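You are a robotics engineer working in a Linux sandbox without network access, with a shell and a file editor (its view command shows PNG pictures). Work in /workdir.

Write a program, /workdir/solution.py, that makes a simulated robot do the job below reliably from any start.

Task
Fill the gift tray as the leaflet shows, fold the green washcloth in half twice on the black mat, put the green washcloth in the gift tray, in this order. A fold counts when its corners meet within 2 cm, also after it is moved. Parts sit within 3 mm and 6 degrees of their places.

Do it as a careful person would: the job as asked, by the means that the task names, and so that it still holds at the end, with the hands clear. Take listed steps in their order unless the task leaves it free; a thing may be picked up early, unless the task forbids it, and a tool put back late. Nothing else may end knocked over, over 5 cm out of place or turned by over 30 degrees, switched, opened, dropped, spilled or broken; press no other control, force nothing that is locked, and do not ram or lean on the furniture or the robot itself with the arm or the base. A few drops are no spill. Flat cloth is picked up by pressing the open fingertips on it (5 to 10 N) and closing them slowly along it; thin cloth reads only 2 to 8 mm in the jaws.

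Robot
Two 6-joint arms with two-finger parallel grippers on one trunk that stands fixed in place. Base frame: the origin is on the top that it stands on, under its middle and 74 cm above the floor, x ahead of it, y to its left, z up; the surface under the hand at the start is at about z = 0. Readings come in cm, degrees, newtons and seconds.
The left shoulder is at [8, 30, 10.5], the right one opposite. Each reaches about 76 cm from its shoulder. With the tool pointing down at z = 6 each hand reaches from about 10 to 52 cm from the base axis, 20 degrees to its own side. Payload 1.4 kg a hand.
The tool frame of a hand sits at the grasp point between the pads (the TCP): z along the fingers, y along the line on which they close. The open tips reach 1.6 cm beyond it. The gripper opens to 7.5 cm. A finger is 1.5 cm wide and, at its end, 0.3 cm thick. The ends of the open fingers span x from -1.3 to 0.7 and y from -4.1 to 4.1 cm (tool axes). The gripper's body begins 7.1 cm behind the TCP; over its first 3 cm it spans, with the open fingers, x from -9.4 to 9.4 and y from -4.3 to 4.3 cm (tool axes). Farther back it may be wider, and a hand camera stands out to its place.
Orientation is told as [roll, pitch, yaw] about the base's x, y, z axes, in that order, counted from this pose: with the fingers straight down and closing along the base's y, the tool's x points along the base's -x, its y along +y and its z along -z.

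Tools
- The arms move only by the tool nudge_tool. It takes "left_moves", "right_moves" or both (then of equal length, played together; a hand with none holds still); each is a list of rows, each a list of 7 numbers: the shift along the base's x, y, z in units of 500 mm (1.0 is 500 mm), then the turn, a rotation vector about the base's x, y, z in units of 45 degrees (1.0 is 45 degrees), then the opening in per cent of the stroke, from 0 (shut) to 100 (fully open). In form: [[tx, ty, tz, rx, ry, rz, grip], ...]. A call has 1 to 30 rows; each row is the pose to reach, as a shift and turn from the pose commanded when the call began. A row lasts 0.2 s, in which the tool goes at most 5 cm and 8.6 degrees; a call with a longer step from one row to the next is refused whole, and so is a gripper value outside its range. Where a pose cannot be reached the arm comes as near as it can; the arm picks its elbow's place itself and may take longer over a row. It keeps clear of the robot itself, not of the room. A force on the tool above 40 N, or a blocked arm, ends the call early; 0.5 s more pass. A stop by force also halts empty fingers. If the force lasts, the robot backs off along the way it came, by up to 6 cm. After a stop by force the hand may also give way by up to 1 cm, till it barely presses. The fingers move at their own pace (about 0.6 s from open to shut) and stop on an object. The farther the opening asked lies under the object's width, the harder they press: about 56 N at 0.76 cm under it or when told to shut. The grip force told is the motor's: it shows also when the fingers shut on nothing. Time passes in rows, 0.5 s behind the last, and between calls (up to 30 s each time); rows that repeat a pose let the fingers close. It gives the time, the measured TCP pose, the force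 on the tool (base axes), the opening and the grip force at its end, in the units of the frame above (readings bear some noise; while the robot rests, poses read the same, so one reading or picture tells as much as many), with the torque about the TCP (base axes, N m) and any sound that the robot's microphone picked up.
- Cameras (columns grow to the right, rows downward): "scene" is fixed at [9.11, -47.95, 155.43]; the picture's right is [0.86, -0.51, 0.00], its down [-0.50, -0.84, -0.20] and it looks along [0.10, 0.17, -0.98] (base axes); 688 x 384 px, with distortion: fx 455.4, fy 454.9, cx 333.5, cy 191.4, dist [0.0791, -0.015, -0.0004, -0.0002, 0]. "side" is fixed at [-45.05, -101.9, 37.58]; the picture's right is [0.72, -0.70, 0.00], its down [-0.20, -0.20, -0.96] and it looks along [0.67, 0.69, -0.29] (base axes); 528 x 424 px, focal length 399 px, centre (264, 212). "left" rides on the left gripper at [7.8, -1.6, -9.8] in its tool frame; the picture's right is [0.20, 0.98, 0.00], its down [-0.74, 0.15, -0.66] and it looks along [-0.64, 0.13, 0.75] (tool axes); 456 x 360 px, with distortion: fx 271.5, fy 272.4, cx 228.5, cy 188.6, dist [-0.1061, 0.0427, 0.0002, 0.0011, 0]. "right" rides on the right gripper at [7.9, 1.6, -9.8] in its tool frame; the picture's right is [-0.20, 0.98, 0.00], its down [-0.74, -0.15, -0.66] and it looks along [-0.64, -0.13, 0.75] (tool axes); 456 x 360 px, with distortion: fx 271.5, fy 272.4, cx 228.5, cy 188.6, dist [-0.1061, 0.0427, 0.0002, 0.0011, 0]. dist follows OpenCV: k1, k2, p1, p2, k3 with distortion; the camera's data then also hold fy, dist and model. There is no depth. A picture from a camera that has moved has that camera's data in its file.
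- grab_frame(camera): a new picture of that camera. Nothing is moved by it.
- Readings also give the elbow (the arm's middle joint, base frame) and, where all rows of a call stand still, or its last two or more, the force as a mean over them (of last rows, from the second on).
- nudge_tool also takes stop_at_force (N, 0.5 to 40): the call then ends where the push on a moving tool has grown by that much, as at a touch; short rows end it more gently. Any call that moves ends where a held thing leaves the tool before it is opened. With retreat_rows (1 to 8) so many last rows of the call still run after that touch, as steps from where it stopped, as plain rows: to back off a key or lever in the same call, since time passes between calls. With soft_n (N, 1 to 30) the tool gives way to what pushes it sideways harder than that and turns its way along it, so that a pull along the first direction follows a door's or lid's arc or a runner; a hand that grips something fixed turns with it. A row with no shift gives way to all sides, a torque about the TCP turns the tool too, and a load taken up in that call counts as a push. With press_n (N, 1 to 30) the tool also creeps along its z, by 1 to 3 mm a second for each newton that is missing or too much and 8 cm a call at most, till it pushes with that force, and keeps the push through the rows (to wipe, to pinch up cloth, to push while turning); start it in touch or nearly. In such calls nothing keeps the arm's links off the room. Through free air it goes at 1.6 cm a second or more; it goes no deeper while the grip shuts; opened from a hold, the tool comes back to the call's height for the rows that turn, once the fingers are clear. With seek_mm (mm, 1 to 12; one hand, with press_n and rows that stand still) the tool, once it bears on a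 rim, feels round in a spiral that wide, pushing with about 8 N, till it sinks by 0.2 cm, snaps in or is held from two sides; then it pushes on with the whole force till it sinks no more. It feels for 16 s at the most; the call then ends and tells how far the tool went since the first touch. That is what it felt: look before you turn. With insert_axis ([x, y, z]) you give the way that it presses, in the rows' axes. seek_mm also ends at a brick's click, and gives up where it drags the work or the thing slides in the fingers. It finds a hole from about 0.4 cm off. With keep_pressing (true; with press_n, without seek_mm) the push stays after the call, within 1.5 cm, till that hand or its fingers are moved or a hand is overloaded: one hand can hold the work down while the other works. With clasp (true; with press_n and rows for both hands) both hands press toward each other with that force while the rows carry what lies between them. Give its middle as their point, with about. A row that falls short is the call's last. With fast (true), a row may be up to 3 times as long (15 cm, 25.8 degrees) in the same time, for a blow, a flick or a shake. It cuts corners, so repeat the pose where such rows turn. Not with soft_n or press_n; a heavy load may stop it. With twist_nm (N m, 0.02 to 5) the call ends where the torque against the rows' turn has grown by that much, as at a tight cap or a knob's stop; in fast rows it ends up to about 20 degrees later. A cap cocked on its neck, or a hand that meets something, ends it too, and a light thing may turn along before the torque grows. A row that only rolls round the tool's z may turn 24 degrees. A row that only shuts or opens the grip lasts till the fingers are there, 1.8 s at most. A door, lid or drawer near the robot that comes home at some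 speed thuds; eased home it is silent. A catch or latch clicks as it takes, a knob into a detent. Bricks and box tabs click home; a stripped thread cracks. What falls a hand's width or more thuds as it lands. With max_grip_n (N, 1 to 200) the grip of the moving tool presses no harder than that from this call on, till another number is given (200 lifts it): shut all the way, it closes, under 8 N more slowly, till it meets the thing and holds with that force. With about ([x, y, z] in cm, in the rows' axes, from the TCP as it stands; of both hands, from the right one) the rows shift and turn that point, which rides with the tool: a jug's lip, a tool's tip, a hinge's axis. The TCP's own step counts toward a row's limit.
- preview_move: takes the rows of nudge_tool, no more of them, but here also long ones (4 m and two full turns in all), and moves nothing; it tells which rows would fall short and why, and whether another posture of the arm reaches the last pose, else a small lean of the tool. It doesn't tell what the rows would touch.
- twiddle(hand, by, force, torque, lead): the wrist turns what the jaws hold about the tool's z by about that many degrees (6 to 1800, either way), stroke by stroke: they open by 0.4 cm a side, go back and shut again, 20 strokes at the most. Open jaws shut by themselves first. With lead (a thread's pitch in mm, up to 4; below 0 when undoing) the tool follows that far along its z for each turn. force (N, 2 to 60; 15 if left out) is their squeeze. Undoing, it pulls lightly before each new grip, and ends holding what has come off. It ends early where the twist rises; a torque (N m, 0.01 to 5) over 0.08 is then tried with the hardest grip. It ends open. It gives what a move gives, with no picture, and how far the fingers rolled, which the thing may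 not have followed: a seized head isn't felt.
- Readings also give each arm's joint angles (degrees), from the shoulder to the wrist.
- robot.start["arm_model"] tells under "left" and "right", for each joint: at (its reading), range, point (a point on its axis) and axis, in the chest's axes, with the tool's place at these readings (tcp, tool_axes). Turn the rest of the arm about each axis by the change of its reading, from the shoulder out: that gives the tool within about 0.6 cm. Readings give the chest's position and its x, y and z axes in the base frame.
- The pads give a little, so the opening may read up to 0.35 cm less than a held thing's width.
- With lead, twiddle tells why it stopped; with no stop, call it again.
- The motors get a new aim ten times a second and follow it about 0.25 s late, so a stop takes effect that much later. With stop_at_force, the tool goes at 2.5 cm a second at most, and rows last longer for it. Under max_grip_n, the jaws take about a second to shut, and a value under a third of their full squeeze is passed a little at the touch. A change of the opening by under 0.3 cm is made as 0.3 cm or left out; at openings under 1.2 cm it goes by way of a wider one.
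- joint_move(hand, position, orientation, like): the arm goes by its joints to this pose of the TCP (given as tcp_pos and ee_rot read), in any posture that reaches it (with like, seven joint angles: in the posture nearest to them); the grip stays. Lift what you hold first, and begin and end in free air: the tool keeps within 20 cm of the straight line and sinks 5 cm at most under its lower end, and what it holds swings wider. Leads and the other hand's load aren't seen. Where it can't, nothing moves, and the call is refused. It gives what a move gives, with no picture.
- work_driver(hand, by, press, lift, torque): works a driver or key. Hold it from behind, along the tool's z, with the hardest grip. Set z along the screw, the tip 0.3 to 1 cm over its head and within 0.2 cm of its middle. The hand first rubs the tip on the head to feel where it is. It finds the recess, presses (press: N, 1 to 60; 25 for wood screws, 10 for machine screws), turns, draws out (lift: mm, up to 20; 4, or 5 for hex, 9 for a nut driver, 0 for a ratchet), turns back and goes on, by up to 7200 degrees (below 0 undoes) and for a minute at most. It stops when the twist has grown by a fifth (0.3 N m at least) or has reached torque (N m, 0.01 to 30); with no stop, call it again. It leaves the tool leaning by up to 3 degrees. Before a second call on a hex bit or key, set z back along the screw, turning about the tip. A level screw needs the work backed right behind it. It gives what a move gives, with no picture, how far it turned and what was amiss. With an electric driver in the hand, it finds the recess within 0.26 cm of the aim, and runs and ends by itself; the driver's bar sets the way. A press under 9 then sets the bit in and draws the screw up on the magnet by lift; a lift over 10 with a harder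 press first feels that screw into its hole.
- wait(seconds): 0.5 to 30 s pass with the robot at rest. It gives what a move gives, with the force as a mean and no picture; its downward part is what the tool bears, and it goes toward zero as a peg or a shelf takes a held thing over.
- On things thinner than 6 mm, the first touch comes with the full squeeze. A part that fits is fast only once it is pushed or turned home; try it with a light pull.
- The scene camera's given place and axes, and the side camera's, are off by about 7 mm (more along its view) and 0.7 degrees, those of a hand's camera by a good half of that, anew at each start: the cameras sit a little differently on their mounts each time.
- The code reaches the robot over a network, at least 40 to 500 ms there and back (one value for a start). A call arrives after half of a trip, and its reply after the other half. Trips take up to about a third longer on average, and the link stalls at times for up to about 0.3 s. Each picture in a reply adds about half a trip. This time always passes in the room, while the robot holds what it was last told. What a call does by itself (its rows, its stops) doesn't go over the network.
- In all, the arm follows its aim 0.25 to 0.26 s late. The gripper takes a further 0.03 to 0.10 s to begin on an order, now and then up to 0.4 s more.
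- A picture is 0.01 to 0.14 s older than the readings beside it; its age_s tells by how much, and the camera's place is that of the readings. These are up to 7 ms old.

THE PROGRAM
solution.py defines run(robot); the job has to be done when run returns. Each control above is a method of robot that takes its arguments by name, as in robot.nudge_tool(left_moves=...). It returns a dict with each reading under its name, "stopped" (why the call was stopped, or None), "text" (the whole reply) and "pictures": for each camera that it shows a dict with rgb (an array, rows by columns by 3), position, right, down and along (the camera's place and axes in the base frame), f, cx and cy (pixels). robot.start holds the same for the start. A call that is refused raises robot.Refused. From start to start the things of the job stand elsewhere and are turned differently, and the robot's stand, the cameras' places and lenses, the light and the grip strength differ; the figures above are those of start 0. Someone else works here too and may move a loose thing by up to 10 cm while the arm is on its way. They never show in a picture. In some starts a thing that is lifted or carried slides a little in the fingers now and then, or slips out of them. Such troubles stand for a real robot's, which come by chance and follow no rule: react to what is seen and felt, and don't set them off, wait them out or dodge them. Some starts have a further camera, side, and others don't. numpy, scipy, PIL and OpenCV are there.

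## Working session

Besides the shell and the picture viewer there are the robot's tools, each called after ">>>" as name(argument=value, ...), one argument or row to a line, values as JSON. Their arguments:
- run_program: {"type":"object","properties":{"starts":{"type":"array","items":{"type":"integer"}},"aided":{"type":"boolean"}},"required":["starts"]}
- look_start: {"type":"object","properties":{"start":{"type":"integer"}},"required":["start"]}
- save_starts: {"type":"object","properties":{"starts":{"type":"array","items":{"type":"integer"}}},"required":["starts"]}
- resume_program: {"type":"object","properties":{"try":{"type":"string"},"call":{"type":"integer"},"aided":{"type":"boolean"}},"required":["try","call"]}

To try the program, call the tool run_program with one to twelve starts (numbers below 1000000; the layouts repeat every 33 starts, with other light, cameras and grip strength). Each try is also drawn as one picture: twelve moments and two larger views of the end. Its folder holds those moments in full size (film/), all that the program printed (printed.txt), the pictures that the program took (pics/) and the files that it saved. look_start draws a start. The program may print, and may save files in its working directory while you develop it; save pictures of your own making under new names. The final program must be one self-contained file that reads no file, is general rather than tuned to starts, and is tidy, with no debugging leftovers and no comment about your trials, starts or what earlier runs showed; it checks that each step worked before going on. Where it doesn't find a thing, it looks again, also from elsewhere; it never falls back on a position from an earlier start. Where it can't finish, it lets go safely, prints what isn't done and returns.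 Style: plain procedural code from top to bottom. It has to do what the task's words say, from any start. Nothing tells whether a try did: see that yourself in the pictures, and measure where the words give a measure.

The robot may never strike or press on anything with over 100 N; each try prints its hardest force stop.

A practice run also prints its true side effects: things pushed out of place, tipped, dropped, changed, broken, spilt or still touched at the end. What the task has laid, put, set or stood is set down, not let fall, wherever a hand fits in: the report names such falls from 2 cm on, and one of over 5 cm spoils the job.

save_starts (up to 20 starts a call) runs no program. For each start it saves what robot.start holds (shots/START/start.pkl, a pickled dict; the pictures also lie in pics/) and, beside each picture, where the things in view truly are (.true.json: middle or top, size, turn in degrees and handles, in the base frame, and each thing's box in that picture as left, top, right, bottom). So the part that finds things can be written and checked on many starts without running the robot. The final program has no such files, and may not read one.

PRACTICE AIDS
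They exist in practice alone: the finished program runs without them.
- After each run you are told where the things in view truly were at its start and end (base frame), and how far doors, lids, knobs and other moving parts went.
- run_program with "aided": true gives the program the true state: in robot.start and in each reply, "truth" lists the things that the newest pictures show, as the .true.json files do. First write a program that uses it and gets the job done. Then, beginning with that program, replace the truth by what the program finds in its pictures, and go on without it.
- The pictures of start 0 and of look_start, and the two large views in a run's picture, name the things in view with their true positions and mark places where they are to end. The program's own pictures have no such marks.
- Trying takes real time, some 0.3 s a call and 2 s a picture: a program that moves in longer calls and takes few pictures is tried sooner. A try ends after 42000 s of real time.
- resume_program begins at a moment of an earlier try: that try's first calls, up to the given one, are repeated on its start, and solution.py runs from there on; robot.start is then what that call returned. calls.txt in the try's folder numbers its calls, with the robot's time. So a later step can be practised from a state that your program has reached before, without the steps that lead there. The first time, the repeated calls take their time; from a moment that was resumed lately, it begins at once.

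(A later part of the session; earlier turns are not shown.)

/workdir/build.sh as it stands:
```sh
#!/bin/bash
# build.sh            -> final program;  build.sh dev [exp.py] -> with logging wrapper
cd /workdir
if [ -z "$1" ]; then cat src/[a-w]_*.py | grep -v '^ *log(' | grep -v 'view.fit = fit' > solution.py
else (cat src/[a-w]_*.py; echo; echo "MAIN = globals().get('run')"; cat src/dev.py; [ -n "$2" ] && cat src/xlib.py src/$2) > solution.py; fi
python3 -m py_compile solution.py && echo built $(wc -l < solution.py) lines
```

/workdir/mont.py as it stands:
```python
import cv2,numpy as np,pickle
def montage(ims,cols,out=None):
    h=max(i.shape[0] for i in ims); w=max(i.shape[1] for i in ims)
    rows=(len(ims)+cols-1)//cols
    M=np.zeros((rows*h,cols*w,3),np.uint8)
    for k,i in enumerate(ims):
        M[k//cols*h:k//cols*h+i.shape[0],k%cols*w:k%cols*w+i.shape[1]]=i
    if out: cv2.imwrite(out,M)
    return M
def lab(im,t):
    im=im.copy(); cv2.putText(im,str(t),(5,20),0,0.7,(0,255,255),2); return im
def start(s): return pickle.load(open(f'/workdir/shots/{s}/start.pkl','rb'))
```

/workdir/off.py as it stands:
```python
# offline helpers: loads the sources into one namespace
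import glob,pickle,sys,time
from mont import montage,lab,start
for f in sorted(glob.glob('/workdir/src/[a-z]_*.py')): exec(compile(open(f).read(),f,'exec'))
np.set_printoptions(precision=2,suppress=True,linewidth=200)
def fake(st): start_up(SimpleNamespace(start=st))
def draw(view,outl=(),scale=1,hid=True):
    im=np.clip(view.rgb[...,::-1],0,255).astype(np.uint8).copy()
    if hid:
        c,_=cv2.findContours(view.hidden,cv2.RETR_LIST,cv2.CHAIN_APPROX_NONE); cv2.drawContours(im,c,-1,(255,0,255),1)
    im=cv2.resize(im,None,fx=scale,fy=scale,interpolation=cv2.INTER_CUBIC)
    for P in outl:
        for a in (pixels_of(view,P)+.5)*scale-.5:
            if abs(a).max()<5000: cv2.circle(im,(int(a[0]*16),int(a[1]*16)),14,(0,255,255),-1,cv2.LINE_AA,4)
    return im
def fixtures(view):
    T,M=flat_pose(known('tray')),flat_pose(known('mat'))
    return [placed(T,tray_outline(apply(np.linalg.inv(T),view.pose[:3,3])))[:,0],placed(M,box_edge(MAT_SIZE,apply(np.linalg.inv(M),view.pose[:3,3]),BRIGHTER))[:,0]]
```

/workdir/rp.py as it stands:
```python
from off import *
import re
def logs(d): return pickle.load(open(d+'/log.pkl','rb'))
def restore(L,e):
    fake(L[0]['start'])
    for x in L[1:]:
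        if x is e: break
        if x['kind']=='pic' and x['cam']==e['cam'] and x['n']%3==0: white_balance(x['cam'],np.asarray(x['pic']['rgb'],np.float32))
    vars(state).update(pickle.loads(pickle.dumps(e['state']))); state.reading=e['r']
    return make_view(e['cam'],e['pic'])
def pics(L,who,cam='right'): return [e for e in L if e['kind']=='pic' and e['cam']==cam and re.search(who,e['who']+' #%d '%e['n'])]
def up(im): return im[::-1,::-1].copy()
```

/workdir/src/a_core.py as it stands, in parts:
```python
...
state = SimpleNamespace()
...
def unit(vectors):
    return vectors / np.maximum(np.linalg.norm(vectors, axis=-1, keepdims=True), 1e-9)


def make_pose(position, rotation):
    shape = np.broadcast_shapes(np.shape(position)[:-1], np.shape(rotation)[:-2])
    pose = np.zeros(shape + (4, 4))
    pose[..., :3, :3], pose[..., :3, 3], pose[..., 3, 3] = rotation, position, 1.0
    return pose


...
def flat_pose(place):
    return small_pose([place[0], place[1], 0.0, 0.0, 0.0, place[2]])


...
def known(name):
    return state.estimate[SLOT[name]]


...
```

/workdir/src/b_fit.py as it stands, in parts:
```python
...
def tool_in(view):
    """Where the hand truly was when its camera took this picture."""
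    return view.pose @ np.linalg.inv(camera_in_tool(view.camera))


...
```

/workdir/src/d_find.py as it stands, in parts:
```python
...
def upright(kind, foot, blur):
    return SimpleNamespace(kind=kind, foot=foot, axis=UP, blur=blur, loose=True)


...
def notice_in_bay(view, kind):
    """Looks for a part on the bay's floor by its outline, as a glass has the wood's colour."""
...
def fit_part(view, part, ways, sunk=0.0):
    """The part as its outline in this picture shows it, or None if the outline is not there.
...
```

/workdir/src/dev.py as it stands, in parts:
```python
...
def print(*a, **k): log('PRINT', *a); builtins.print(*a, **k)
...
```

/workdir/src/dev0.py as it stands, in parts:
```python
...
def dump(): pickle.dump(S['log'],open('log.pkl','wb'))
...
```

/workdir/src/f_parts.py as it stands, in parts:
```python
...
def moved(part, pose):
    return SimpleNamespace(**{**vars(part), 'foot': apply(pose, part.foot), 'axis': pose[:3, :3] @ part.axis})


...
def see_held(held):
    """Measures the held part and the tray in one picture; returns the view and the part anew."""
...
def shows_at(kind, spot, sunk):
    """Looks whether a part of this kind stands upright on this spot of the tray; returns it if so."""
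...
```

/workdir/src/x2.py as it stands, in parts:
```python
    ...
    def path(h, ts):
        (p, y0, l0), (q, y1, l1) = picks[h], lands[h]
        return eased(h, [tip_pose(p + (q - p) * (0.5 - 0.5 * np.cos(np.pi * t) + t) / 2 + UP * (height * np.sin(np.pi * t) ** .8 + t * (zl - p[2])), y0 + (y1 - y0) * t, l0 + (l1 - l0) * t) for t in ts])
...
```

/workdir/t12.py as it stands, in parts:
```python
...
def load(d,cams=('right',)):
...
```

```bash
cd /workdir && cat > t38.py <<'E'
# held fits vs truth
from rp import *
import off,os
G=off.__dict__; G['log']=lambda *a:0
if not os.path.exists('c38.pkl'):
  C=[]
  for d in sorted(glob.glob('runs/014_*')):
    L=logs(d); txt=open(d+'/out.txt').read().split('\n'); dy=30*(int(d[14:]) in(13,19,24)); prev=None
    for e in pics(L,'see_held'):
        i=[k for k,l in enumerate(txt) if l.startswith('#%d pic'%e['n'])][0]
        line=[l for l in txt[i+1:i+3] if l.startswith('  held') and 'None' not in l]
        if not line: continue
        x=[float(a) for a in re.findall(r'-?\d+\.\d*',line[0])]; last=prev; prev=x
        nxt=[l for l in txt[i+1:i+4] if l.startswith('bring')]
        if not nxt or 'bring' not in e['who']: continue
        kind=nxt[0].split()[1]
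        held=upright(kind,np.array(last[:3]),0); held.axis=unit(np.array(last[3:6]))
        v=restore(L,e); state.leaflet=state.leaflet@make_pose([-16,0,.5],np.eye(3)); G['look']=lambda c:v
        vv,h=see_held(held); T=flat_pose([28.8,-32+dy,0])@np.linalg.inv(flat_pose(known('tray')))@tool_in(vv)
        t=min([t for t in e['truth'] if kind in t['name']],key=lambda t:np.linalg.norm(t['centre']-T[:3,3]))
        v.rgb=v.rgb.astype(np.float16); v.hsv=None
        C.append((d[14:],e['n'],v,held,tool_in(v),T,t))
  pickle.dump(C,open('c38.pkl','wb'))
C=pickle.load(open('c38.pkl','rb'))
def run(v,held,tool,T,t,shift,turn):
    ways=np.diag([shift,.03,shift,.01,turn,0])[:5]@np.kron(np.eye(2),tool[:3,:3].T)
    f=fit_part(v,moved(held,tool),ways)
    if f is None: return np.full(5,np.nan)
    p=moved(f,T@np.linalg.inv(tool)); c=p.foot+(1.8 if p.kind=='glass' else 3.35)*p.axis
    return np.r_[c-t['centre'],np.degrees(np.arccos(p.axis[2]))-t['tilt'],f.share]
if __name__=='__main__':
  R=[]
  for s,n,v,held,tool,T,t in C:
    v.rgb=v.rgb.astype(np.float32)
    r=[run(v,held,tool,T,t,*w) for w in((.2,.02),(.3,.12))]; R.append((held.kind=='glass',r))
    if not abs(r[0][3])<4 or not abs(r[1][3])<4: print(s,n,held.kind,t['tilt'],r[0],r[1])
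  for g in (0,1):
    a=np.array([r for k,r in R if k==g]); print(g,np.nanmean(a,0),np.nanstd(a,0),sep='\n')
E
python3 t38.py
```

```text
10 70 glass 0 [ 0.1  -0.01  0.11  0.82  0.67] [-0.03 -0.02 -0.01  4.44  0.82]
10 89 glass 3 [nan nan nan nan nan] [ 0.03 -0.   -0.52  9.47  0.69]
10 91 glass 3 [nan nan nan nan nan] [nan nan nan nan nan]
10 123 purple 1 [nan nan nan nan nan] [0.06 0.08 0.19 0.11 0.94]
11 100 glass 10 [ 0.19 -0.03 -0.13 -9.89  0.7 ] [ 0.1  -0.05 -0.13 -1.47  0.81]
11 102 glass 10 [ 0.19 -0.02 -0.02 -9.75  0.67] [ 0.13 -0.03 -0.04 -1.56  0.69]
11 104 glass 10 [ 0.18  0.04 -0.06 -9.87  0.69] [ 0.13  0.03 -0.09 -1.37  0.75]
11 107 glass 10 [ 0.18  0.01 -0.1  -9.78  0.66] [ 0.14  0.   -0.14 -1.31  0.77]
11 109 glass 10 [ 0.19  0.02 -0.08 -9.4   0.74] [ 0.07  0.   -0.02 -0.83  0.74]
11 111 glass 10 [ 0.15 -0.04 -0.08 -9.74  0.63] [ 0.11 -0.05 -0.12 -1.36  0.66]
11 113 glass 10 [ 0.12 -0.03  0.01 -9.3   0.67] [ 0.1  -0.05 -0.04 -1.42  0.69]
11 115 glass 10 [ 0.14  0.    0.02 -9.19  0.7 ] [ 0.1  -0.01 -0.03 -1.3   0.73]
15 88 glass 1 [nan nan nan nan nan] [nan nan nan nan nan]
15 90 glass 1 [-0.03  0.01  0.09 -0.43  0.67] [-0.27  0.01 -0.27  7.58  0.79]
15 92 glass 1 [nan nan nan nan nan] [nan nan nan nan nan]
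15 99 glass 1 [ 0.02 -0.03  0.11 -0.95  0.66] [-0.32 -0.05 -0.19  7.67  0.7 ]
15 101 glass 1 [ 0.1  -0.   -0.04 -0.2   0.7 ] [-0.46 -0.03 -0.1   7.84  0.6 ]
17 27 glass 0 [ 0.12 -0.06  0.06  0.81  0.8 ] [ 0.16 -0.06  0.07  4.74  0.85]
17 98 glass 2 [0.05 0.16 0.08 0.42 0.83] [nan nan nan nan nan]
18 34 glass 0 [ 0.06 -0.03  0.02  0.59  0.82] [ 0.1  -0.03  0.03  4.3   0.84]
18 36 glass 0 [ 0.   -0.06  0.09  0.43  0.79] [ 0.04 -0.05  0.1   4.06  0.85]
19 70 glass 0 [ 0.01 -0.05  0.09  0.68  0.78] [ 0.04 -0.05  0.11  4.14  0.89]
19 72 glass 0 [ 0.08 -0.01  0.02  0.37  0.78] [ 0.08 -0.02  0.08  4.08  0.79]
24 57 glass 7 [ 0.22  0.04 -0.1  -6.5   0.64] [ 0.17  0.02 -0.11 -1.8   0.67]
24 59 glass 8 [ 0.19 -0.05 -0.05 -7.93  0.69] [ 0.16 -0.06 -0.09 -1.56  0.63]
24 105 glass 1 [-0.01 -0.04  0.03  0.23  0.64] [nan nan nan nan nan]
24 107 glass 10 [nan nan nan nan nan] [nan nan nan nan nan]
24 109 glass 10 [ 0.14  0.02  0.04 -9.94  0.68] [ 0.1   0.   -0.03 -1.44  0.62]
24 112 glass 10 [ 0.25 -0.01 -0.07 -9.59  0.64] [ 0.1  -0.01  0.01 -0.53  0.72]
24 114 glass 11 [  0.24   0.06  -0.05 -10.43   0.66] [ 0.13  0.05 -0.03 -1.51  0.72]
3 77 glass 1 [ 0.26  0.08  0.08 -0.8   0.88] [nan nan nan nan nan]
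3 92 glass 1 [-0.09  0.23  0.17 -0.27  0.66] [nan nan nan nan nan]
3 94 glass 10 [ 0.21  0.32 -0.1  -9.76  0.77] [ 0.13  0.3  -0.1  -1.57  0.8 ]
3 96 glass 10 [nan nan nan nan nan] [ 0.1   0.29 -0.19 -2.04  0.78]
3 98 glass 10 [ 0.11  0.33 -0.03 -9.82  0.62] [ 0.14  0.32 -0.15 -1.21  0.75]
0
[[-0.01  0.05  0.05 -0.29  0.96]
 [-0.02  0.05  0.06 -0.05  0.96]]
[[0.08 0.09 0.07 0.63 0.04]
 [0.1  0.09 0.08 0.83 0.04]]
1
[[ 0.1   0.01  0.02 -0.87  0.79]
 [ 0.09  0.    0.    0.66  0.79]]
[[0.09 0.07 0.07 2.76 0.08]
 [0.12 0.07 0.11 1.88 0.08]]
```

```bash
cd /workdir
./build.sh dev x9.py && python3 t15.py | cut -c1-150 | head -8
```

```text
built 1858 lines
Traceback (most recent call last):
  File "/workdir/t15.py", line 20, in <module>
    park.__globals__["set_down"]=_sd; o.append(tag+('B' if p.kind!=kind else 'P' if lean>18 else 'R')+'(%.1f)'%park(held)); continue
                                                                                                      ~~~~~~~~^~~~~~~~~~~
TypeError: must be real number, not NoneType
```

>>> run_program(
  starts=[21,22,23,25,26,27,28,29,30,31,32,46],
  aided=true,
)

```text
start 21: the program ran to its end; ended at 386 s after 233 calls; force stops 0; side effects: none; picture: runs/015_start21/film.png
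truly, at the start (base frame, cm): votive glass middle [25.8, -53.8, 1.8], turned 122.0 degrees; pink votive candle middle [13.2, -52.1, 3.4], turned -4.0 degrees; votive glass middle [0.0, -56.9, 1.8], turned -127.0 degrees; cream votive candle middle [10.6, -71.2, 3.4], turned -54.0 degrees; votive glass middle [20.6, -69.5, 1.8], turned -76.0 degrees; purple votive candle middle [50.7, -55.3, 3.4], turned -120.0 degrees; votive glass middle [15.5, -60.7, 1.8], turned -93.0 degrees; blue votive candle middle [47.5, -68.8, 3.4], turned -4.0 degrees; green washcloth middle [29.9, 1.4, 0.6], its own corners [[14.9, 15.6, 0.6], [15.6, -12.5, 0.6], [44.0, -12.3, 0.6], [43.3, 15.8, 0.6]], 100% lying open; black mat top [29.8, 1.5, 0.3], turned -90.0 degrees; gift tray top [28.8, -28.4, 0.6], turned -90.0 degrees; gift tray middle [28.8, -32.0, 1.4], turned -90.0 degrees; leaflet middle [56.7, -25.0, 13.3], turned -90.0 degrees; candle lid middle [72.8, -39.0, 8.2], turned 110.0 degrees; finished candle middle [72.8, -39.0, 4.3], turned 110.0 degrees; waxed wick middle [72.0, -55.9, 6.5], turned 90.0 degrees
truly, at the end (base frame, cm): votive glass middle [31.8, -42.3, 3.4], turned 174.0 degrees; pink votive candle middle [19.9, -42.3, 5.5], turned 70.0 degrees; votive glass middle [19.8, -42.4, 3.4], turned -11.0 degrees; cream votive candle middle [25.9, -42.3, 5.5], turned 9.0 degrees; votive glass middle [37.8, -42.4, 3.4], turned -5.0 degrees; purple votive candle middle [31.8, -42.3, 5.5], turned -111.0 degrees; votive glass middle [25.8, -42.4, 3.4], turned -20.0 degrees; blue votive candle middle [37.7, -42.4, 5.5], turned 39.0 degrees; green washcloth middle [29.3, -27.0, 1.9], its own corners [[23.4, -33.9, 3.7], [23.9, -33.7, 0.9], [23.6, -34.6, 1.1], [23.4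, -34.8, 1.8]], 27% lying open; black mat top [29.8, 1.5, 0.3], turned -90.0 degrees; gift tray top [28.8, -28.4, 0.6], turned -90.0 degrees; gift tray middle [28.8, -32.0, 1.4], turned -90.0 degrees; leaflet middle [56.7, -25.0, 13.3], turned -90.0 degrees; candle lid middle [72.8, -39.0, 8.2], turned 110.0 degrees; finished candle middle [72.8, -39.0, 4.3], turned 110.0 degrees; waxed wick middle [72.0, -55.9, 6.5], turned 90.0 degrees
truly, parts that move: unit button slides from 0 (shut) to 1 (open) mm: -0 at the start, -0 to -0 on the way, -0 at the end; hold button slides from 0 (shut) to 1 (open) mm: -0 at the start, -0 to -0 on the way, -0 at the end; power button slides from 0 (shut) to 1 (open) mm: -0 at the start, -0 to -0 on the way, -0 at the end
Done: the tray is filled and the folded washcloth lies in it.

start 22: the program ran to its end; ended at 368 s after 220 calls; force stops 0; side effects: none; picture: runs/015_start22/film.png
truly, at the start (base frame, cm): votive glass middle [7.1, -53.8, 1.8], turned 128.0 degrees; pink votive candle middle [39.0, -52.1, 3.4], turned 131.0 degrees; votive glass middle [21.2, -73.0, 1.8], turned 26.0 degrees; cream votive candle middle [23.7, -63.2, 3.4], turned -125.0 degrees; votive glass middle [42.8, -60.9, 1.8], turned 90.0 degrees; purple votive candle middle [29.6, -51.5, 3.4], turned -169.0 degrees; votive glass middle [50.1, -53.9, 1.8], turned 158.0 degrees; blue votive candle middle [29.4, -71.4, 3.4], turned -92.0 degrees; green washcloth middle [29.9, 1.4, 0.6], its own corners [[14.9, 15.6, 0.6], [15.6, -12.5, 0.6], [44.0, -12.3, 0.6], [43.3, 15.8, 0.6]], 100% lying open; black mat top [29.8, 1.5, 0.3], turned -90.0 degrees; gift tray top [28.8, -28.4, 0.6], turned -90.0 degrees; probe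 thermometer middle [9.4, -80.0, 0.9], turned 0.0 degrees; gift tray middle [28.8, -32.0, 1.4], turned -90.0 degrees; jar lid middle [12.2, -88.8, 8.4], turned -150.0 degrees; candle jar middle [12.2, -88.8, 4.5], turned -150.0 degrees; plastic beaker middle [4.9, -90.0, 3.5], turned -58.0 degrees
truly, at the end (base frame, cm): votive glass middle [37.8, -42.4, 3.4], turned -145.0 degrees; pink votive candle middle [19.9, -42.4, 5.5], turned 165.0 degrees; votive glass middle [25.8, -42.5, 3.4], turned 97.0 degrees; cream votive candle middle [25.9, -42.5, 5.5], turned -83.0 degrees; votive glass middle [31.8, -42.4, 3.4], turned 129.0 degrees; purple votive candle middle [31.9, -42.4, 5.5], turned -125.0 degrees; votive glass middle [19.8, -42.5, 3.4], turned -174.0 degrees; blue votive candle middle [37.8, -42.4, 5.5], turned -43.0 degrees; green washcloth middle [28.6, -27.1, 2.0], its own corners [[23.2, -34.6, 3.5], [23.6, -34.2, 0.9], [23.2, -34.8, 1.3], [23.4, -35.0, 1.8]], 26% lying open; black mat top [29.8, 1.5, 0.3], turned -90.0 degrees; gift tray top [28.7, -28.5, 0.6], turned -90.0 degrees; probe thermometer middle [9.4, -80.0, 0.9], turned 0.0 degrees; jar lid middle [12.2, -88.8, 8.4], turned -150.0 degrees; gift tray middle [28.7, -32.1, 1.4], turned -90.0 degrees; candle jar middle [12.2, -88.8, 4.5], turned -150.0 degrees; plastic beaker middle [4.9, -90.0, 3.5], turned -58.0 degrees
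truly, parts that move: unit button slides from 0 (shut) to 1 (open) mm: -0 at the start, -0 to -0 on the way, -0 at the end; hold button slides from 0 (shut) to 1 (open) mm: -0 at the start, -0 to -0 on the way, -0 at the end; power button slides from 0 (shut) to 1 (open) mm: -0 at the start, -0 to -0 on the way, -0 at the end
Done: the tray is filled and the folded washcloth lies in it.

start 23: the program ran to its end; ended at 417 s after 246 calls; force stops 0; side effects: none; picture: runs/015_start23/film.png
truly, at the start (base frame, cm): votive glass middle [16.5, -65.3, 1.8], turned 126.0 degrees; pink votive candle middle [41.6, -62.7, 3.4], turned 132.0 degrees; votive glass middle [44.0, -51.1, 1.8], turned 106.0 degrees; cream votive candle middle [4.8, -52.1, 3.4], turned -172.0 degrees; votive glass middle [32.6, -53.2, 1.8], turned -57.0 degrees; purple votive candle middle [24.2, -58.4, 3.4], turned 106.0 degrees; votive glass middle [51.5, -58.4, 1.8], turned 92.0 degrees; blue votive candle middle [22.4, -51.2, 3.4], turned -65.0 degrees; green washcloth middle [29.9, 1.4, 0.6], its own corners [[14.9, 15.6, 0.6], [15.6, -12.5, 0.6], [44.0, -12.3, 0.6], [43.3, 15.8, 0.6]], 100% lying open; black mat top [29.8, 1.5, 0.3], turned -90.0 degrees; gift tray top [28.8, -28.4, 0.6], turned -90.0 degrees; probe thermometer middle [9.4, -80.0, 0.9], turned 0.0 degrees; jar lid middle [12.2, -88.8, 8.4], turned -150.0 degrees; candle jar middle [12.2, -88.8, 4.5], turned -150.0 degrees; gift tray middle [28.8, -32.0, 1.4], turned -90.0 degrees; copper tray middle [9.5, -89.5, 0.7], turned -88.0 degrees
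truly, at the end (base frame, cm): votive glass middle [31.8, -42.6, 3.4], turned -158.0 degrees; pink votive candle middle [42.8, -54.3, 2.1], turned 120.0 degrees; votive glass middle [25.8, -42.8, 3.4], turned 137.0 degrees; cream votive candle middle [25.8, -42.8, 5.5], turned -76.0 degrees; votive glass middle [37.8, -42.6, 3.4], turned -12.0 degrees; purple votive candle middle [31.8, -42.7, 5.5], turned 167.0 degrees; votive glass middle [19.7, -43.0, 3.4], turned 120.0 degrees; blue votive candle middle [37.8, -42.5, 5.5], turned -18.0 degrees; green washcloth middle [29.9, 1.4, 0.6], its own corners [[14.9, 15.6, 0.6], [15.6, -12.5, 0.6], [44.0, -12.3, 0.6], [43.3, 15.8, 0.6]], 100% lying open; black mat top [29.8, 1.5, 0.3], turned -90.0 degrees; gift tray top [28.4, -28.9, 0.6], turned -88.0 degrees; probe thermometer middle [9.4, -80.0, 0.9], turned 0.0 degrees; jar lid middle [12.2, -88.8, 8.4], turned -150.0 degrees; candle jar middle [12.2, -88.8, 4.5], turned -150.0 degrees; copper tray middle [9.5, -89.5, 0.7], turned -88.0 degrees; gift tray middle [28.5, -32.5, 1.4], turned -88.0 degrees
truly, parts that move: unit button slides from 0 (shut) to 1 (open) mm: -0 at the start, -0 to -0 on the way, -0 at the end; hold button slides from 0 (shut) to 1 (open) mm: -0 at the start, -0 to -0 on the way, -0 at the end; power button slides from 0 (shut) to 1 (open) mm: -0 at the start, -0 to -0 on the way, -0 at the end
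Not done: fill the gift tray, fold the washcloth, fold it again, put it in the tray (the pink is not in its place).

start 25: the program ran to its end; ended at 446 s after 261 calls; force stops 0; side effects: none; picture: runs/015_start25/film.png
truly, at the start (base frame, cm): votive glass middle [22.7, -61.2, 1.8], turned -150.0 degrees; pink votive candle middle [47.2, -66.7, 3.4], turned 139.0 degrees; votive glass middle [32.9, -62.6, 1.8], turned 65.0 degrees; cream votive candle middle [21.2, -54.1, 3.4], turned 2.0 degrees; votive glass middle [8.9, -51.2, 1.8], turned 58.0 degrees; purple votive candle middle [39.6, -53.8, 3.4], turned 29.0 degrees; votive glass middle [59.4, -57.9, 1.8], turned -24.0 degrees; blue votive candle middle [2.6, -61.7, 3.4], turned 15.0 degrees; green washcloth middle [29.9, 1.4, 0.6], its own corners [[14.9, 15.6, 0.6], [15.6, -12.5, 0.6], [44.0, -12.3, 0.6], [43.3, 15.8, 0.6]], 100% lying open; black mat top [29.8, 1.5, 0.3], turned -90.0 degrees; gift tray top [28.8, -28.4, 0.6], turned -90.0 degrees; probe thermometer middle [9.4, -80.0, 0.9], turned 0.0 degrees; jar lid middle [12.2, -88.8, 8.4], turned -150.0 degrees; candle jar middle [12.2, -88.8, 4.5], turned -150.0 degrees; copper tray middle [9.5, -89.5, 0.7], turned -88.0 degrees; plastic beaker middle [4.9, -90.0, 3.5], turned -58.0 degrees
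truly, at the end (base frame, cm): votive glass middle [37.8, -42.3, 3.4], turned -89.0 degrees; pink votive candle middle [19.9, -42.4, 5.5], turned -180.0 degrees; votive glass middle [25.8, -42.5, 3.4], turned 119.0 degrees; cream votive candle middle [25.8, -42.4, 5.5], turned 58.0 degrees; votive glass middle [31.8, -42.4, 3.4], turned 139.0 degrees; purple votive candle middle [31.8, -42.3, 5.5], turned 55.0 degrees; votive glass middle [19.8, -42.4, 3.4], turned -27.0 degrees; blue votive candle middle [37.8, -42.4, 5.5], turned 111.0 degrees; green washcloth middle [29.2, -27.2, 2.1], its own corners [[23.3, -34.3, 3.3], [24.2, -34.1, 0.9], [23.7, -34.8, 1.3], [23.6, -35.2, 1.7]], 26% lying open; black mat top [29.8, 1.5, 0.3], turned -90.0 degrees; gift tray top [28.8, -28.5, 0.6], turned -90.0 degrees; probe thermometer middle [9.4, -80.0, 0.9], turned 0.0 degrees; jar lid middle [12.2, -88.8, 8.4], turned -150.0 degrees; candle jar middle [12.2, -88.8, 4.5], turned -150.0 degrees; copper tray middle [9.5, -89.5, 0.7], turned -88.0 degrees; gift tray middle [28.8, -32.1, 1.4], turned -90.0 degrees
truly, parts that move: unit button slides from 0 (shut) to 1 (open) mm: -0 at the start, -0 to -0 on the way, -0 at the end; hold button slides from 0 (shut) to 1 (open) mm: -0 at the start, -0 to -0 on the way, -0 at the end; power button slides from 0 (shut) to 1 (open) mm: -0 at the start, -0 to -0 on the way, -0 at the end
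Done: the tray is filled and the folded washcloth lies in it.

start 26: the program ran to its end; ended at 208 s after 146 calls; force stops 0; side effects: none; picture: runs/015_start26/film.png
truly, at the start (base frame, cm): votive glass middle [18.8, -70.1, 1.8], turned 124.0 degrees; pink votive candle middle [29.4, -50.7, 3.4], turned 114.0 degrees; votive glass middle [32.4, -67.8, 1.8], turned -7.0 degrees; cream votive candle middle [23.3, -59.5, 3.4], turned 79.0 degrees; votive glass middle [6.4, -47.1, 1.8], turned 127.0 degrees; purple votive candle middle [34.6, -58.3, 3.4], turned 111.0 degrees; votive glass middle [42.0, -50.8, 1.8], turned 74.0 degrees; blue votive candle middle [49.9, -60.8, 3.4], turned 43.0 degrees; green washcloth middle [29.9, 1.4, 0.6], its own corners [[14.9, 15.6, 0.6], [15.6, -12.5, 0.6], [44.0, -12.3, 0.6], [43.3, 15.8, 0.6]], 100% lying open; black mat top [29.8, 1.5, 0.3], turned -90.0 degrees; gift tray top [28.8, -28.4, 0.6], turned -90.0 degrees; unit button middle [0.8, -79.5, 1.8], slid to -0.0 (shut 0.0, open 0.1); probe thermometer middle [9.4, -80.0, 0.9], turned 0.0 degrees; power button middle [-0.2, -80.0, 1.8], slid to -0.0 (shut 0.0, open 0.1); hold button middle [0.8, -80.5, 1.8], slid to -0.0 (shut 0.0, open 0.1); jar lid middle [12.2, -88.8, 8.4], turned -150.0 degrees
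truly, at the end (base frame, cm): votive glass middle [31.9, -42.4, 3.4], turned -163.0 degrees; pink votive candle middle [29.4, -50.7, 3.4], turned 114.0 degrees; votive glass middle [25.9, -42.4, 3.4], turned 49.0 degrees; cream votive candle middle [23.3, -59.5, 3.4], turned 79.0 degrees; votive glass middle [13.3, -47.9, 2.5], turned 90.0 degrees; purple votive candle middle [30.4, -61.4, 3.4], turned 111.0 degrees; votive glass middle [37.7, -42.4, 3.4], turned 104.0 degrees; blue votive candle middle [49.9, -60.8, 3.4], turned 43.0 degrees; green washcloth middle [29.9, 1.4, 0.6], its own corners [[14.9, 15.6, 0.6], [15.6, -12.5, 0.6], [44.0, -12.3, 0.6], [43.3, 15.8, 0.6]], 100% lying open; black mat top [29.8, 1.5, 0.3], turned -90.0 degrees; gift tray top [28.8, -28.5, 0.6], turned -90.0 degrees; probe thermometer middle [9.4, -80.0, 0.9], turned 0.0 degrees; unit button middle [0.8, -79.5, 1.8], slid to -0.0 (shut 0.0, open 0.1); hold button middle [0.8, -80.5, 1.8], slid to -0.0 (shut 0.0, open 0.1); jar lid middle [12.2, -88.8, 8.4], turned -150.0 degrees; candle jar middle [12.2, -88.8, 4.5], turned -150.0 degrees
truly, parts that move: unit button slides from 0 (shut) to 1 (open) mm: -0 at the start, -0 to -0 on the way, -0 at the end; power button slides from 0 (shut) to 1 (open) mm: -0 at the start, -0 to -0 on the way, -0 at the end; hold button slides from 0 (shut) to 1 (open) mm: -0 at the start, -0 to -0 on the way, -0 at the end; dial turns from 0 (shut) to 355 (open) degrees: 0 at the start, 0 to 0 on the way, 0 at the end
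Not done: fill the gift tray, fold the washcloth, fold it again, put it in the tray (the glass is not in its place).

start 27: the program ran to its end; ended at 392 s after 225 calls; force stops 0; side effects: none; picture: runs/015_start27/film.png
truly, at the start (base frame, cm): votive glass middle [37.2, -66.7, 1.8], turned -118.0 degrees; pink votive candle middle [39.4, -55.2, 3.4], turned -24.0 degrees; votive glass middle [7.3, -65.7, 1.8], turned -45.0 degrees; cream votive candle middle [32.2, -51.5, 3.4], turned -145.0 degrees; votive glass middle [14.0, -56.3, 1.8], turned -57.0 degrees; purple votive candle middle [23.1, -56.1, 3.4], turned 66.0 degrees; votive glass middle [28.8, -68.6, 1.8], turned -114.0 degrees; blue votive candle middle [46.8, -50.1, 3.4], turned 132.0 degrees; green washcloth middle [29.9, 1.4, 0.6], its own corners [[14.9, 15.6, 0.6], [15.6, -12.5, 0.6], [44.0, -12.3, 0.6], [43.3, 15.8, 0.6]], 100% lying open; black mat top [29.8, 1.5, 0.3], turned -90.0 degrees; gift tray top [28.8, -28.4, 0.6], turned -90.0 degrees; probe thermometer middle [9.4, -80.0, 0.9], turned 0.0 degrees; jar lid middle [12.2, -88.8, 8.4], turned -150.0 degrees; candle jar middle [12.2, -88.8, 4.5], turned -150.0 degrees; plastic beaker middle [4.9, -90.0, 3.5], turned -58.0 degrees; copper tray middle [9.5, -89.5, 0.7], turned -88.0 degrees
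truly, at the end (base frame, cm): votive glass middle [19.8, -42.4, 3.4], turned -70.0 degrees; pink votive candle middle [19.8, -42.3, 5.5], turned 12.0 degrees; votive glass middle [31.8, -42.3, 3.4], turned 43.0 degrees; cream votive candle middle [25.9, -42.2, 5.5], turned -107.0 degrees; votive glass middle [25.8, -42.3, 3.4], turned 25.0 degrees; purple votive candle middle [31.8, -42.3, 5.5], turned 123.0 degrees; votive glass middle [37.9, -42.3, 3.4], turned -55.0 degrees; blue votive candle middle [37.9, -42.3, 5.5], turned 178.0 degrees; green washcloth middle [28.6, -26.3, 2.1], its own corners [[23.6, -34.2, 3.2], [24.3, -33.0, 0.9], [23.5, -34.0, 1.4], [24.2, -34.8, 1.2]], 25% lying open; black mat top [29.8, 1.5, 0.3], turned -90.0 degrees; gift tray top [28.8, -28.4, 0.6], turned -90.0 degrees; probe thermometer middle [9.4, -80.0, 0.9], turned 0.0 degrees; jar lid middle [12.2, -88.8, 8.4], turned -150.0 degrees; candle jar middle [12.2, -88.8, 4.5], turned -150.0 degrees; plastic beaker middle [4.9, -90.0, 3.5], turned -58.0 degrees; copper tray middle [9.5, -89.5, 0.7], turned -88.0 degrees
truly, parts that move: unit button slides from 0 (shut) to 1 (open) mm: -0 at the start, -0 to -0 on the way, -0 at the end; hold button slides from 0 (shut) to 1 (open) mm: -0 at the start, -0 to -0 on the way, -0 at the end; power button slides from 0 (shut) to 1 (open) mm: -0 at the start, -0 to -0 on the way, -0 at the end
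Done: the tray is filled and the folded washcloth lies in it.

start 28: the program ran to its end; ended at 428 s after 256 calls; force stops 0; side effects: none; picture: runs/015_start28/film.png
truly, at the start (base frame, cm): votive glass middle [5.6, -55.9, 1.8], turned 51.0 degrees; pink votive candle middle [30.5, -72.5, 3.4], turned 38.0 degrees; votive glass middle [14.4, -55.9, 1.8], turned 95.0 degrees; cream votive candle middle [2.8, -47.3, 3.4], turned -3.0 degrees; votive glass middle [36.2, -51.5, 1.8], turned -168.0 degrees; purple votive candle middle [50.4, -58.6, 3.4], turned 89.0 degrees; votive glass middle [50.9, -51.4, 1.8], turned 20.0 degrees; blue votive candle middle [5.8, -66.2, 3.4], turned 65.0 degrees; green washcloth middle [29.9, 1.4, 0.6], its own corners [[14.9, 15.6, 0.6], [15.6, -12.5, 0.6], [44.0, -12.3, 0.6], [43.3, 15.8, 0.6]], 100% lying open; black mat top [29.8, 1.5, 0.3], turned -90.0 degrees; gift tray top [28.8, -28.4, 0.6], turned -90.0 degrees; probe thermometer middle [9.4, -80.0, 0.9], turned 0.0 degrees; jar lid middle [12.2, -88.8, 8.4], turned -150.0 degrees; candle jar middle [12.2, -88.8, 4.5], turned -150.0 degrees; copper tray middle [9.5, -89.5, 0.7], turned -88.0 degrees; plastic beaker middle [4.9, -90.0, 3.5], turned -58.0 degrees
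truly, at the end (base frame, cm): votive glass middle [25.8, -42.3, 3.4], turned 143.0 degrees; pink votive candle middle [19.9, -42.3, 5.5], turned 75.0 degrees; votive glass middle [31.8, -42.2, 3.4], turned 166.0 degrees; cream votive candle middle [25.8, -42.3, 5.5], turned 99.0 degrees; votive glass middle [37.9, -42.3, 3.4], turned -133.0 degrees; purple votive candle middle [31.8, -42.2, 5.5], turned 122.0 degrees; votive glass middle [19.9, -42.3, 3.4], turned -37.0 degrees; blue votive candle middle [37.8, -42.4, 5.5], turned 156.0 degrees; green washcloth middle [29.4, -26.9, 2.0], its own corners [[23.7, -34.2, 3.5], [24.0, -33.9, 0.9], [23.8, -34.7, 1.2], [23.8, -34.7, 1.8]], 26% lying open; black mat top [29.8, 1.5, 0.3], turned -90.0 degrees; gift tray top [28.8, -28.4, 0.6], turned -90.0 degrees; probe thermometer middle [9.4, -80.0, 0.9], turned 0.0 degrees; jar lid middle [12.2, -88.8, 8.4], turned -150.0 degrees; candle jar middle [12.2, -88.8, 4.5], turned -150.0 degrees; gift tray middle [28.8, -32.0, 1.4], turned -90.0 degrees; copper tray middle [9.5, -89.5, 0.7], turned -88.0 degrees
truly, parts that move: unit button slides from 0 (shut) to 1 (open) mm: -0 at the start, -0 to -0 on the way, -0 at the end; hold button slides from 0 (shut) to 1 (open) mm: -0 at the start, -0 to -0 on the way, -0 at the end; power button slides from 0 (shut) to 1 (open) mm: -0 at the start, -0 to -0 on the way, -0 at the end
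Done: the tray is filled and the folded washcloth lies in it.

start 29: the program ran to its end; ended at 140 s after 72 calls; force stops 0; side effects: none; picture: runs/015_start29/film.png
truly, at the start (base frame, cm): votive glass middle [37.6, -60.3, 1.8], turned 96.0 degrees; pink votive candle middle [40.0, -52.7, 3.4], turned 1.0 degrees; votive glass middle [19.3, -59.5, 1.8], turned -60.0 degrees; cream votive candle middle [27.9, -56.9, 3.4], turned 72.0 degrees; votive glass middle [27.1, -70.3, 1.8], turned -16.0 degrees; purple votive candle middle [54.5, -62.4, 3.4], turned -153.0 degrees; votive glass middle [57.0, -51.4, 1.8], turned -6.0 degrees; blue votive candle middle [10.2, -55.3, 3.4], turned -36.0 degrees; green washcloth middle [29.9, 1.4, 0.6], its own corners [[14.9, 15.6, 0.6], [15.6, -12.5, 0.6], [44.0, -12.3, 0.6], [43.3, 15.8, 0.6]], 100% lying open; black mat top [29.8, 1.5, 0.3], turned -90.0 degrees; gift tray top [28.8, -28.4, 0.6], turned -90.0 degrees; probe thermometer middle [9.4, -80.0, 0.9], turned 0.0 degrees; jar lid middle [12.2, -88.8, 8.4], turned -150.0 degrees; candle jar middle [12.2, -88.8, 4.5], turned -150.0 degrees; gift tray middle [28.8, -32.0, 1.4], turned -90.0 degrees; copper tray middle [9.5, -89.5, 0.7], turned -88.0 degrees
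truly, at the end (base frame, cm): votive glass middle [25.8, -42.3, 3.4], turned 150.0 degrees; pink votive candle middle [40.0, -52.7, 3.4], turned 1.0 degrees; votive glass middle [31.8, -42.3, 3.4], turned 8.0 degrees; cream votive candle middle [27.9, -56.9, 3.4], turned 72.0 degrees; votive glass middle [37.8, -42.4, 3.4], turned 48.0 degrees; purple votive candle middle [54.5, -62.4, 3.4], turned -153.0 degrees; votive glass middle [57.0, -51.4, 1.8], turned -6.0 degrees; blue votive candle middle [10.2, -55.3, 3.4], turned -36.0 degrees; green washcloth middle [29.9, 1.4, 0.6], its own corners [[14.9, 15.6, 0.6], [15.6, -12.5, 0.6], [44.0, -12.3, 0.6], [43.3, 15.8, 0.6]], 100% lying open; black mat top [29.8, 1.5, 0.3], turned -90.0 degrees; gift tray top [28.8, -28.4, 0.6], turned -90.0 degrees; probe thermometer middle [9.4, -80.0, 0.9], turned 0.0 degrees; jar lid middle [12.2, -88.8, 8.4], turned -150.0 degrees; candle jar middle [12.2, -88.8, 4.5], turned -150.0 degrees; copper tray middle [9.5, -89.5, 0.7], turned -88.0 degrees; gift tray middle [28.8, -32.0, 1.4], turned -90.0 degrees
truly, parts that move: unit button slides from 0 (shut) to 1 (open) mm: -0 at the start, -0 to -0 on the way, -0 at the end; hold button slides from 0 (shut) to 1 (open) mm: -0 at the start, -0 to -0 on the way, -0 at the end; power button slides from 0 (shut) to 1 (open) mm: -0 at the start, -0 to -0 on the way, -0 at the end
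Not done: fill the gift tray, fold the washcloth, fold it again, put it in the tray (there is no room to take the glass).

start 30: the program ran to its end; ended at 458 s after 246 calls; force stops 0; side effects: none; picture: runs/015_start30/film.png
truly, at the start (base frame, cm): votive glass middle [26.3, -50.9, 1.8], turned 161.0 degrees; pink votive candle middle [10.4, -58.5, 3.4], turned -88.0 degrees; votive glass middle [40.9, -67.8, 1.8], turned 107.0 degrees; cream votive candle middle [48.3, -51.0, 3.4], turned -24.0 degrees; votive glass middle [41.2, -59.8, 1.8], turned -81.0 degrees; purple votive candle middle [19.1, -70.6, 3.4], turned -178.0 degrees; votive glass middle [32.3, -68.2, 1.8], turned -158.0 degrees; blue votive candle middle [40.4, -51.7, 3.4], turned -88.0 degrees; green washcloth middle [29.9, 1.4, 0.6], its own corners [[14.9, 15.6, 0.6], [15.6, -12.5, 0.6], [44.0, -12.3, 0.6], [43.3, 15.8, 0.6]], 100% lying open; black mat top [29.8, 1.5, 0.3], turned -90.0 degrees; gift tray top [28.8, -28.4, 0.6], turned -90.0 degrees; probe thermometer middle [9.4, -80.0, 0.9], turned 0.0 degrees; jar lid middle [12.2, -88.8, 8.4], turned -150.0 degrees; gift tray middle [28.8, -32.0, 1.4], turned -90.0 degrees; candle jar middle [12.2, -88.8, 4.5], turned -150.0 degrees; copper tray middle [9.5, -89.5, 0.7], turned -88.0 degrees
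truly, at the end (base frame, cm): votive glass middle [37.8, -42.5, 3.4], turned -148.0 degrees; pink votive candle middle [20.0, -42.9, 5.5], turned -1.0 degrees; votive glass middle [19.9, -43.0, 3.4], turned 157.0 degrees; cream votive candle middle [25.8, -42.8, 5.5], turned 60.0 degrees; votive glass middle [25.8, -42.8, 3.4], turned 11.0 degrees; purple votive candle middle [31.9, -42.6, 5.5], turned -100.0 degrees; votive glass middle [31.9, -42.6, 3.4], turned -101.0 degrees; blue votive candle middle [37.9, -42.6, 5.5], turned -74.0 degrees; green washcloth middle [28.8, -27.2, 2.0], its own corners [[22.9, -34.4, 3.5], [23.8, -34.1, 0.9], [23.1, -34.6, 1.3], [23.0, -34.8, 1.9]], 26% lying open; black mat top [29.8, 1.5, 0.3], turned -90.0 degrees; gift tray top [28.5, -28.9, 0.6], turned -89.0 degrees; probe thermometer middle [9.4, -80.0, 0.9], turned 0.0 degrees; jar lid middle [12.2, -88.8, 8.4], turned -150.0 degrees; candle jar middle [12.2, -88.8, 4.5], turned -150.0 degrees; gift tray middle [28.6, -32.5, 1.4], turned -89.0 degrees; copper tray middle [9.5, -89.5, 0.7], turned -88.0 degrees
truly, parts that move: hold button slides from 0 (shut) to 1 (open) mm: -0 at the start, -0 to -0 on the way, -0 at the end; unit button slides from 0 (shut) to 1 (open) mm: -0 at the start, -0 to -0 on the way, -0 at the end
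Done: the tray is filled and the folded washcloth lies in it.

start 31: the program ran to its end; ended at 420 s after 245 calls; force stops 0; side effects: none; picture: runs/015_start31/film.png
truly, at the start (base frame, cm): votive glass middle [6.4, -58.5, 1.8], turned 107.0 degrees; pink votive candle middle [22.9, -53.4, 3.4], turned -84.0 degrees; votive glass middle [37.6, -54.0, 1.8], turned -66.0 degrees; cream votive candle middle [4.7, -44.6, 3.4], turned -29.0 degrees; votive glass middle [24.7, -60.5, 1.8], turned -116.0 degrees; purple votive candle middle [52.7, -53.3, 3.4], turned 80.0 degrees; votive glass middle [49.3, -63.8, 1.8], turned 21.0 degrees; blue votive candle middle [33.9, -67.1, 3.4], turned 113.0 degrees; green washcloth middle [29.9, 1.4, 0.6], its own corners [[14.9, 15.6, 0.6], [15.6, -12.5, 0.6], [44.0, -12.3, 0.6], [43.3, 15.8, 0.6]], 100% lying open; black mat top [29.8, 1.5, 0.3], turned -90.0 degrees; gift tray top [28.8, -28.4, 0.6], turned -90.0 degrees; probe thermometer middle [9.4, -80.0, 0.9], turned 0.0 degrees; jar lid middle [12.2, -88.8, 8.4], turned -150.0 degrees; candle jar middle [12.2, -88.8, 4.5], turned -150.0 degrees; gift tray middle [28.8, -32.0, 1.4], turned -90.0 degrees; copper tray middle [9.5, -89.5, 0.7], turned -88.0 degrees
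truly, at the end (base frame, cm): votive glass middle [25.9, -42.8, 3.4], turned -162.0 degrees; pink votive candle middle [19.8, -42.9, 5.5], turned -28.0 degrees; votive glass middle [31.9, -42.6, 3.4], turned -27.0 degrees; cream votive candle middle [25.7, -42.8, 5.5], turned 88.0 degrees; votive glass middle [37.8, -42.4, 3.4], turned -55.0 degrees; purple votive candle middle [31.8, -42.6, 5.5], turned 28.0 degrees; votive glass middle [19.7, -42.9, 3.4], turned 57.0 degrees; blue votive candle middle [37.8, -42.5, 5.5], turned 150.0 degrees; green washcloth middle [28.8, -27.6, 2.0], its own corners [[23.0, -34.5, 3.7], [23.6, -35.1, 0.9], [23.1, -35.0, 1.4], [23.7, -35.9, 1.6]], 26% lying open; black mat top [29.8, 1.5, 0.3], turned -90.0 degrees; gift tray top [28.5, -28.8, 0.6], turned -89.0 degrees; probe thermometer middle [9.4, -80.0, 0.9], turned 0.0 degrees; jar lid middle [12.2, -88.8, 8.4], turned -150.0 degrees; candle jar middle [12.2, -88.8, 4.5], turned -150.0 degrees; copper tray middle [9.5, -89.5, 0.7], turned -88.0 degrees; gift tray middle [28.6, -32.4, 1.4], turned -89.0 degrees
truly, parts that move: unit button slides from 0 (shut) to 1 (open) mm: -0 at the start, -0 to -0 on the way, -0 at the end; hold button slides from 0 (shut) to 1 (open) mm: -0 at the start, -0 to -0 on the way, -0 at the end; power button slides from 0 (shut) to 1 (open) mm: -0 at the start, -0 to -0 on the way, -0 at the end
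Done: the tray is filled and the folded washcloth lies in it.

start 32: the program ran to its end; ended at 423 s after 259 calls; force stops 0; side effects: none; picture: runs/015_start32/film.png
truly, at the start (base frame, cm): votive glass middle [6.6, -61.7, 1.8], turned 54.0 degrees; pink votive candle middle [28.3, -56.4, 3.4], turned -27.0 degrees; votive glass middle [37.4, -64.8, 1.8], turned 26.0 degrees; cream votive candle middle [7.7, -46.2, 3.4], turned 87.0 degrees; votive glass middle [26.0, -71.5, 1.8], turned -13.0 degrees; purple votive candle middle [48.9, -50.2, 3.4], turned -93.0 degrees; votive glass middle [57.6, -52.9, 1.8], turned 99.0 degrees; blue votive candle middle [38.7, -50.5, 3.4], turned 155.0 degrees; green washcloth middle [29.9, 1.4, 0.6], its own corners [[14.9, 15.6, 0.6], [15.6, -12.5, 0.6], [44.0, -12.3, 0.6], [43.3, 15.8, 0.6]], 100% lying open; black mat top [29.8, 1.5, 0.3], turned -90.0 degrees; gift tray top [28.8, -28.4, 0.6], turned -90.0 degrees; probe thermometer middle [9.4, -80.0, 0.9], turned 0.0 degrees; jar lid middle [12.2, -88.8, 8.4], turned -150.0 degrees; candle jar middle [12.2, -88.8, 4.5], turned -150.0 degrees; copper tray middle [9.5, -89.5, 0.7], turned -88.0 degrees; gift tray middle [28.8, -32.0, 1.4], turned -90.0 degrees
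truly, at the end (base frame, cm): votive glass middle [37.8, -42.3, 3.4], turned 141.0 degrees; pink votive candle middle [19.8, -42.1, 5.5], turned 23.0 degrees; votive glass middle [31.8, -42.3, 3.4], turned 34.0 degrees; cream votive candle middle [25.7, -42.3, 5.5], turned 179.0 degrees; votive glass middle [25.7, -42.3, 3.4], turned 43.0 degrees; purple votive candle middle [31.6, -42.3, 5.5], turned -128.0 degrees; votive glass middle [19.8, -42.2, 3.4], turned 23.0 degrees; blue votive candle middle [37.8, -42.2, 5.5], turned -163.0 degrees; green washcloth middle [29.0, -27.3, 2.0], its own corners [[23.1, -34.2, 3.4], [23.8, -34.6, 0.9], [23.3, -34.7, 1.5], [23.8, -35.5, 1.7]], 26% lying open; black mat top [29.8, 1.5, 0.3], turned -90.0 degrees; gift tray top [28.8, -28.4, 0.6], turned -90.0 degrees; probe thermometer middle [9.4, -80.0, 0.9], turned 0.0 degrees; jar lid middle [12.2, -88.8, 8.4], turned -150.0 degrees; candle jar middle [12.2, -88.8, 4.5], turned -150.0 degrees; gift tray middle [28.8, -32.0, 1.4], turned -90.0 degrees; copper tray middle [9.5, -89.5, 0.7], turned -88.0 degrees
truly, parts that move: unit button slides from 0 (shut) to 1 (open) mm: -0 at the start, -0 to -0 on the way, -0 at the end; hold button slides from 0 (shut) to 1 (open) mm: -0 at the start, -0 to -0 on the way, -0 at the end; power button slides from 0 (shut) to 1 (open) mm: -0 at the start, -0 to -0 on the way, -0 at the end
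Done: the tray is filled and the folded washcloth lies in it.

start 46: the program ran to its end; ended at 374 s after 229 calls; force stops 0; side effects: none; picture: runs/015_start46/film.png
truly, at the start (base frame, cm): votive glass middle [11.4, -13.8, 1.8], turned 115.0 degrees; pink votive candle middle [21.2, -30.0, 3.4], turned 126.0 degrees; votive glass middle [27.4, -20.6, 1.8], turned 86.0 degrees; cream votive candle middle [40.4, -20.9, 3.4], turned -73.0 degrees; votive glass middle [54.9, -22.4, 1.8], turned 16.0 degrees; purple votive candle middle [33.2, -41.9, 3.4], turned 178.0 degrees; votive glass middle [31.2, -30.9, 1.8], turned 52.0 degrees; blue votive candle middle [22.0, -37.7, 3.4], turned 178.0 degrees; green washcloth middle [29.9, 31.4, 0.6], its own corners [[14.9, 45.6, 0.6], [15.6, 17.5, 0.6], [44.0, 17.7, 0.6], [43.3, 45.8, 0.6]], 100% lying open; black mat top [29.8, 31.5, 0.3], turned -90.0 degrees; gift tray top [28.8, 1.6, 0.6], turned -90.0 degrees; leaflet middle [56.3, 6.6, 13.3], turned -91.0 degrees; gift tray middle [28.8, -2.0, 1.4], turned -90.0 degrees; waxed wick middle [72.0, -30.7, 6.5], turned 90.0 degrees; waxed wick middle [72.0, -25.9, 6.5], turned 90.0 degrees; waxed wick middle [72.0, -35.5, 6.5], turned 90.0 degrees
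truly, at the end (base frame, cm): votive glass middle [31.8, -12.4, 3.4], turned 22.0 degrees; pink votive candle middle [19.8, -12.4, 5.5], turned 146.0 degrees; votive glass middle [19.8, -12.4, 3.4], turned 13.0 degrees; cream votive candle middle [25.8, -12.3, 5.5], turned -81.0 degrees; votive glass middle [25.8, -12.3, 3.4], turned 12.0 degrees; purple votive candle middle [31.8, -12.3, 5.5], turned -163.0 degrees; votive glass middle [37.8, -12.3, 3.4], turned 55.0 degrees; blue votive candle middle [37.7, -12.2, 5.5], turned -157.0 degrees; green washcloth middle [29.4, 3.1, 2.0], its own corners [[24.2, -3.6, 3.4], [24.4, -4.2, 0.9], [23.8, -4.6, 1.4], [24.2, -5.2, 1.7]], 26% lying open; black mat top [29.8, 31.5, 0.3], turned -90.0 degrees; gift tray top [28.8, 1.6, 0.6], turned -90.0 degrees; gift tray middle [28.8, -2.0, 1.4], turned -90.0 degrees; leaflet middle [56.3, 6.6, 13.3], turned -91.0 degrees; waxed wick middle [72.0, -30.7, 6.5], turned 90.0 degrees; waxed wick middle [72.0, -25.9, 6.5], turned 90.0 degrees; waxed wick middle [72.0, -35.5, 6.5], turned 90.0 degrees
truly, parts that move: power button slides from 0 (shut) to 1 (open) mm: -0 at the start, -0 to -0 on the way, -0 at the end; unit button slides from 0 (shut) to 1 (open) mm: -0 at the start, -0 to -0 on the way, -0 at the end; hold button slides from 0 (shut) to 1 (open) mm: -0 at the start, -0 to -0 on the way, -0 at the end
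Done: the tray is filled and the folded washcloth lies in it.
```

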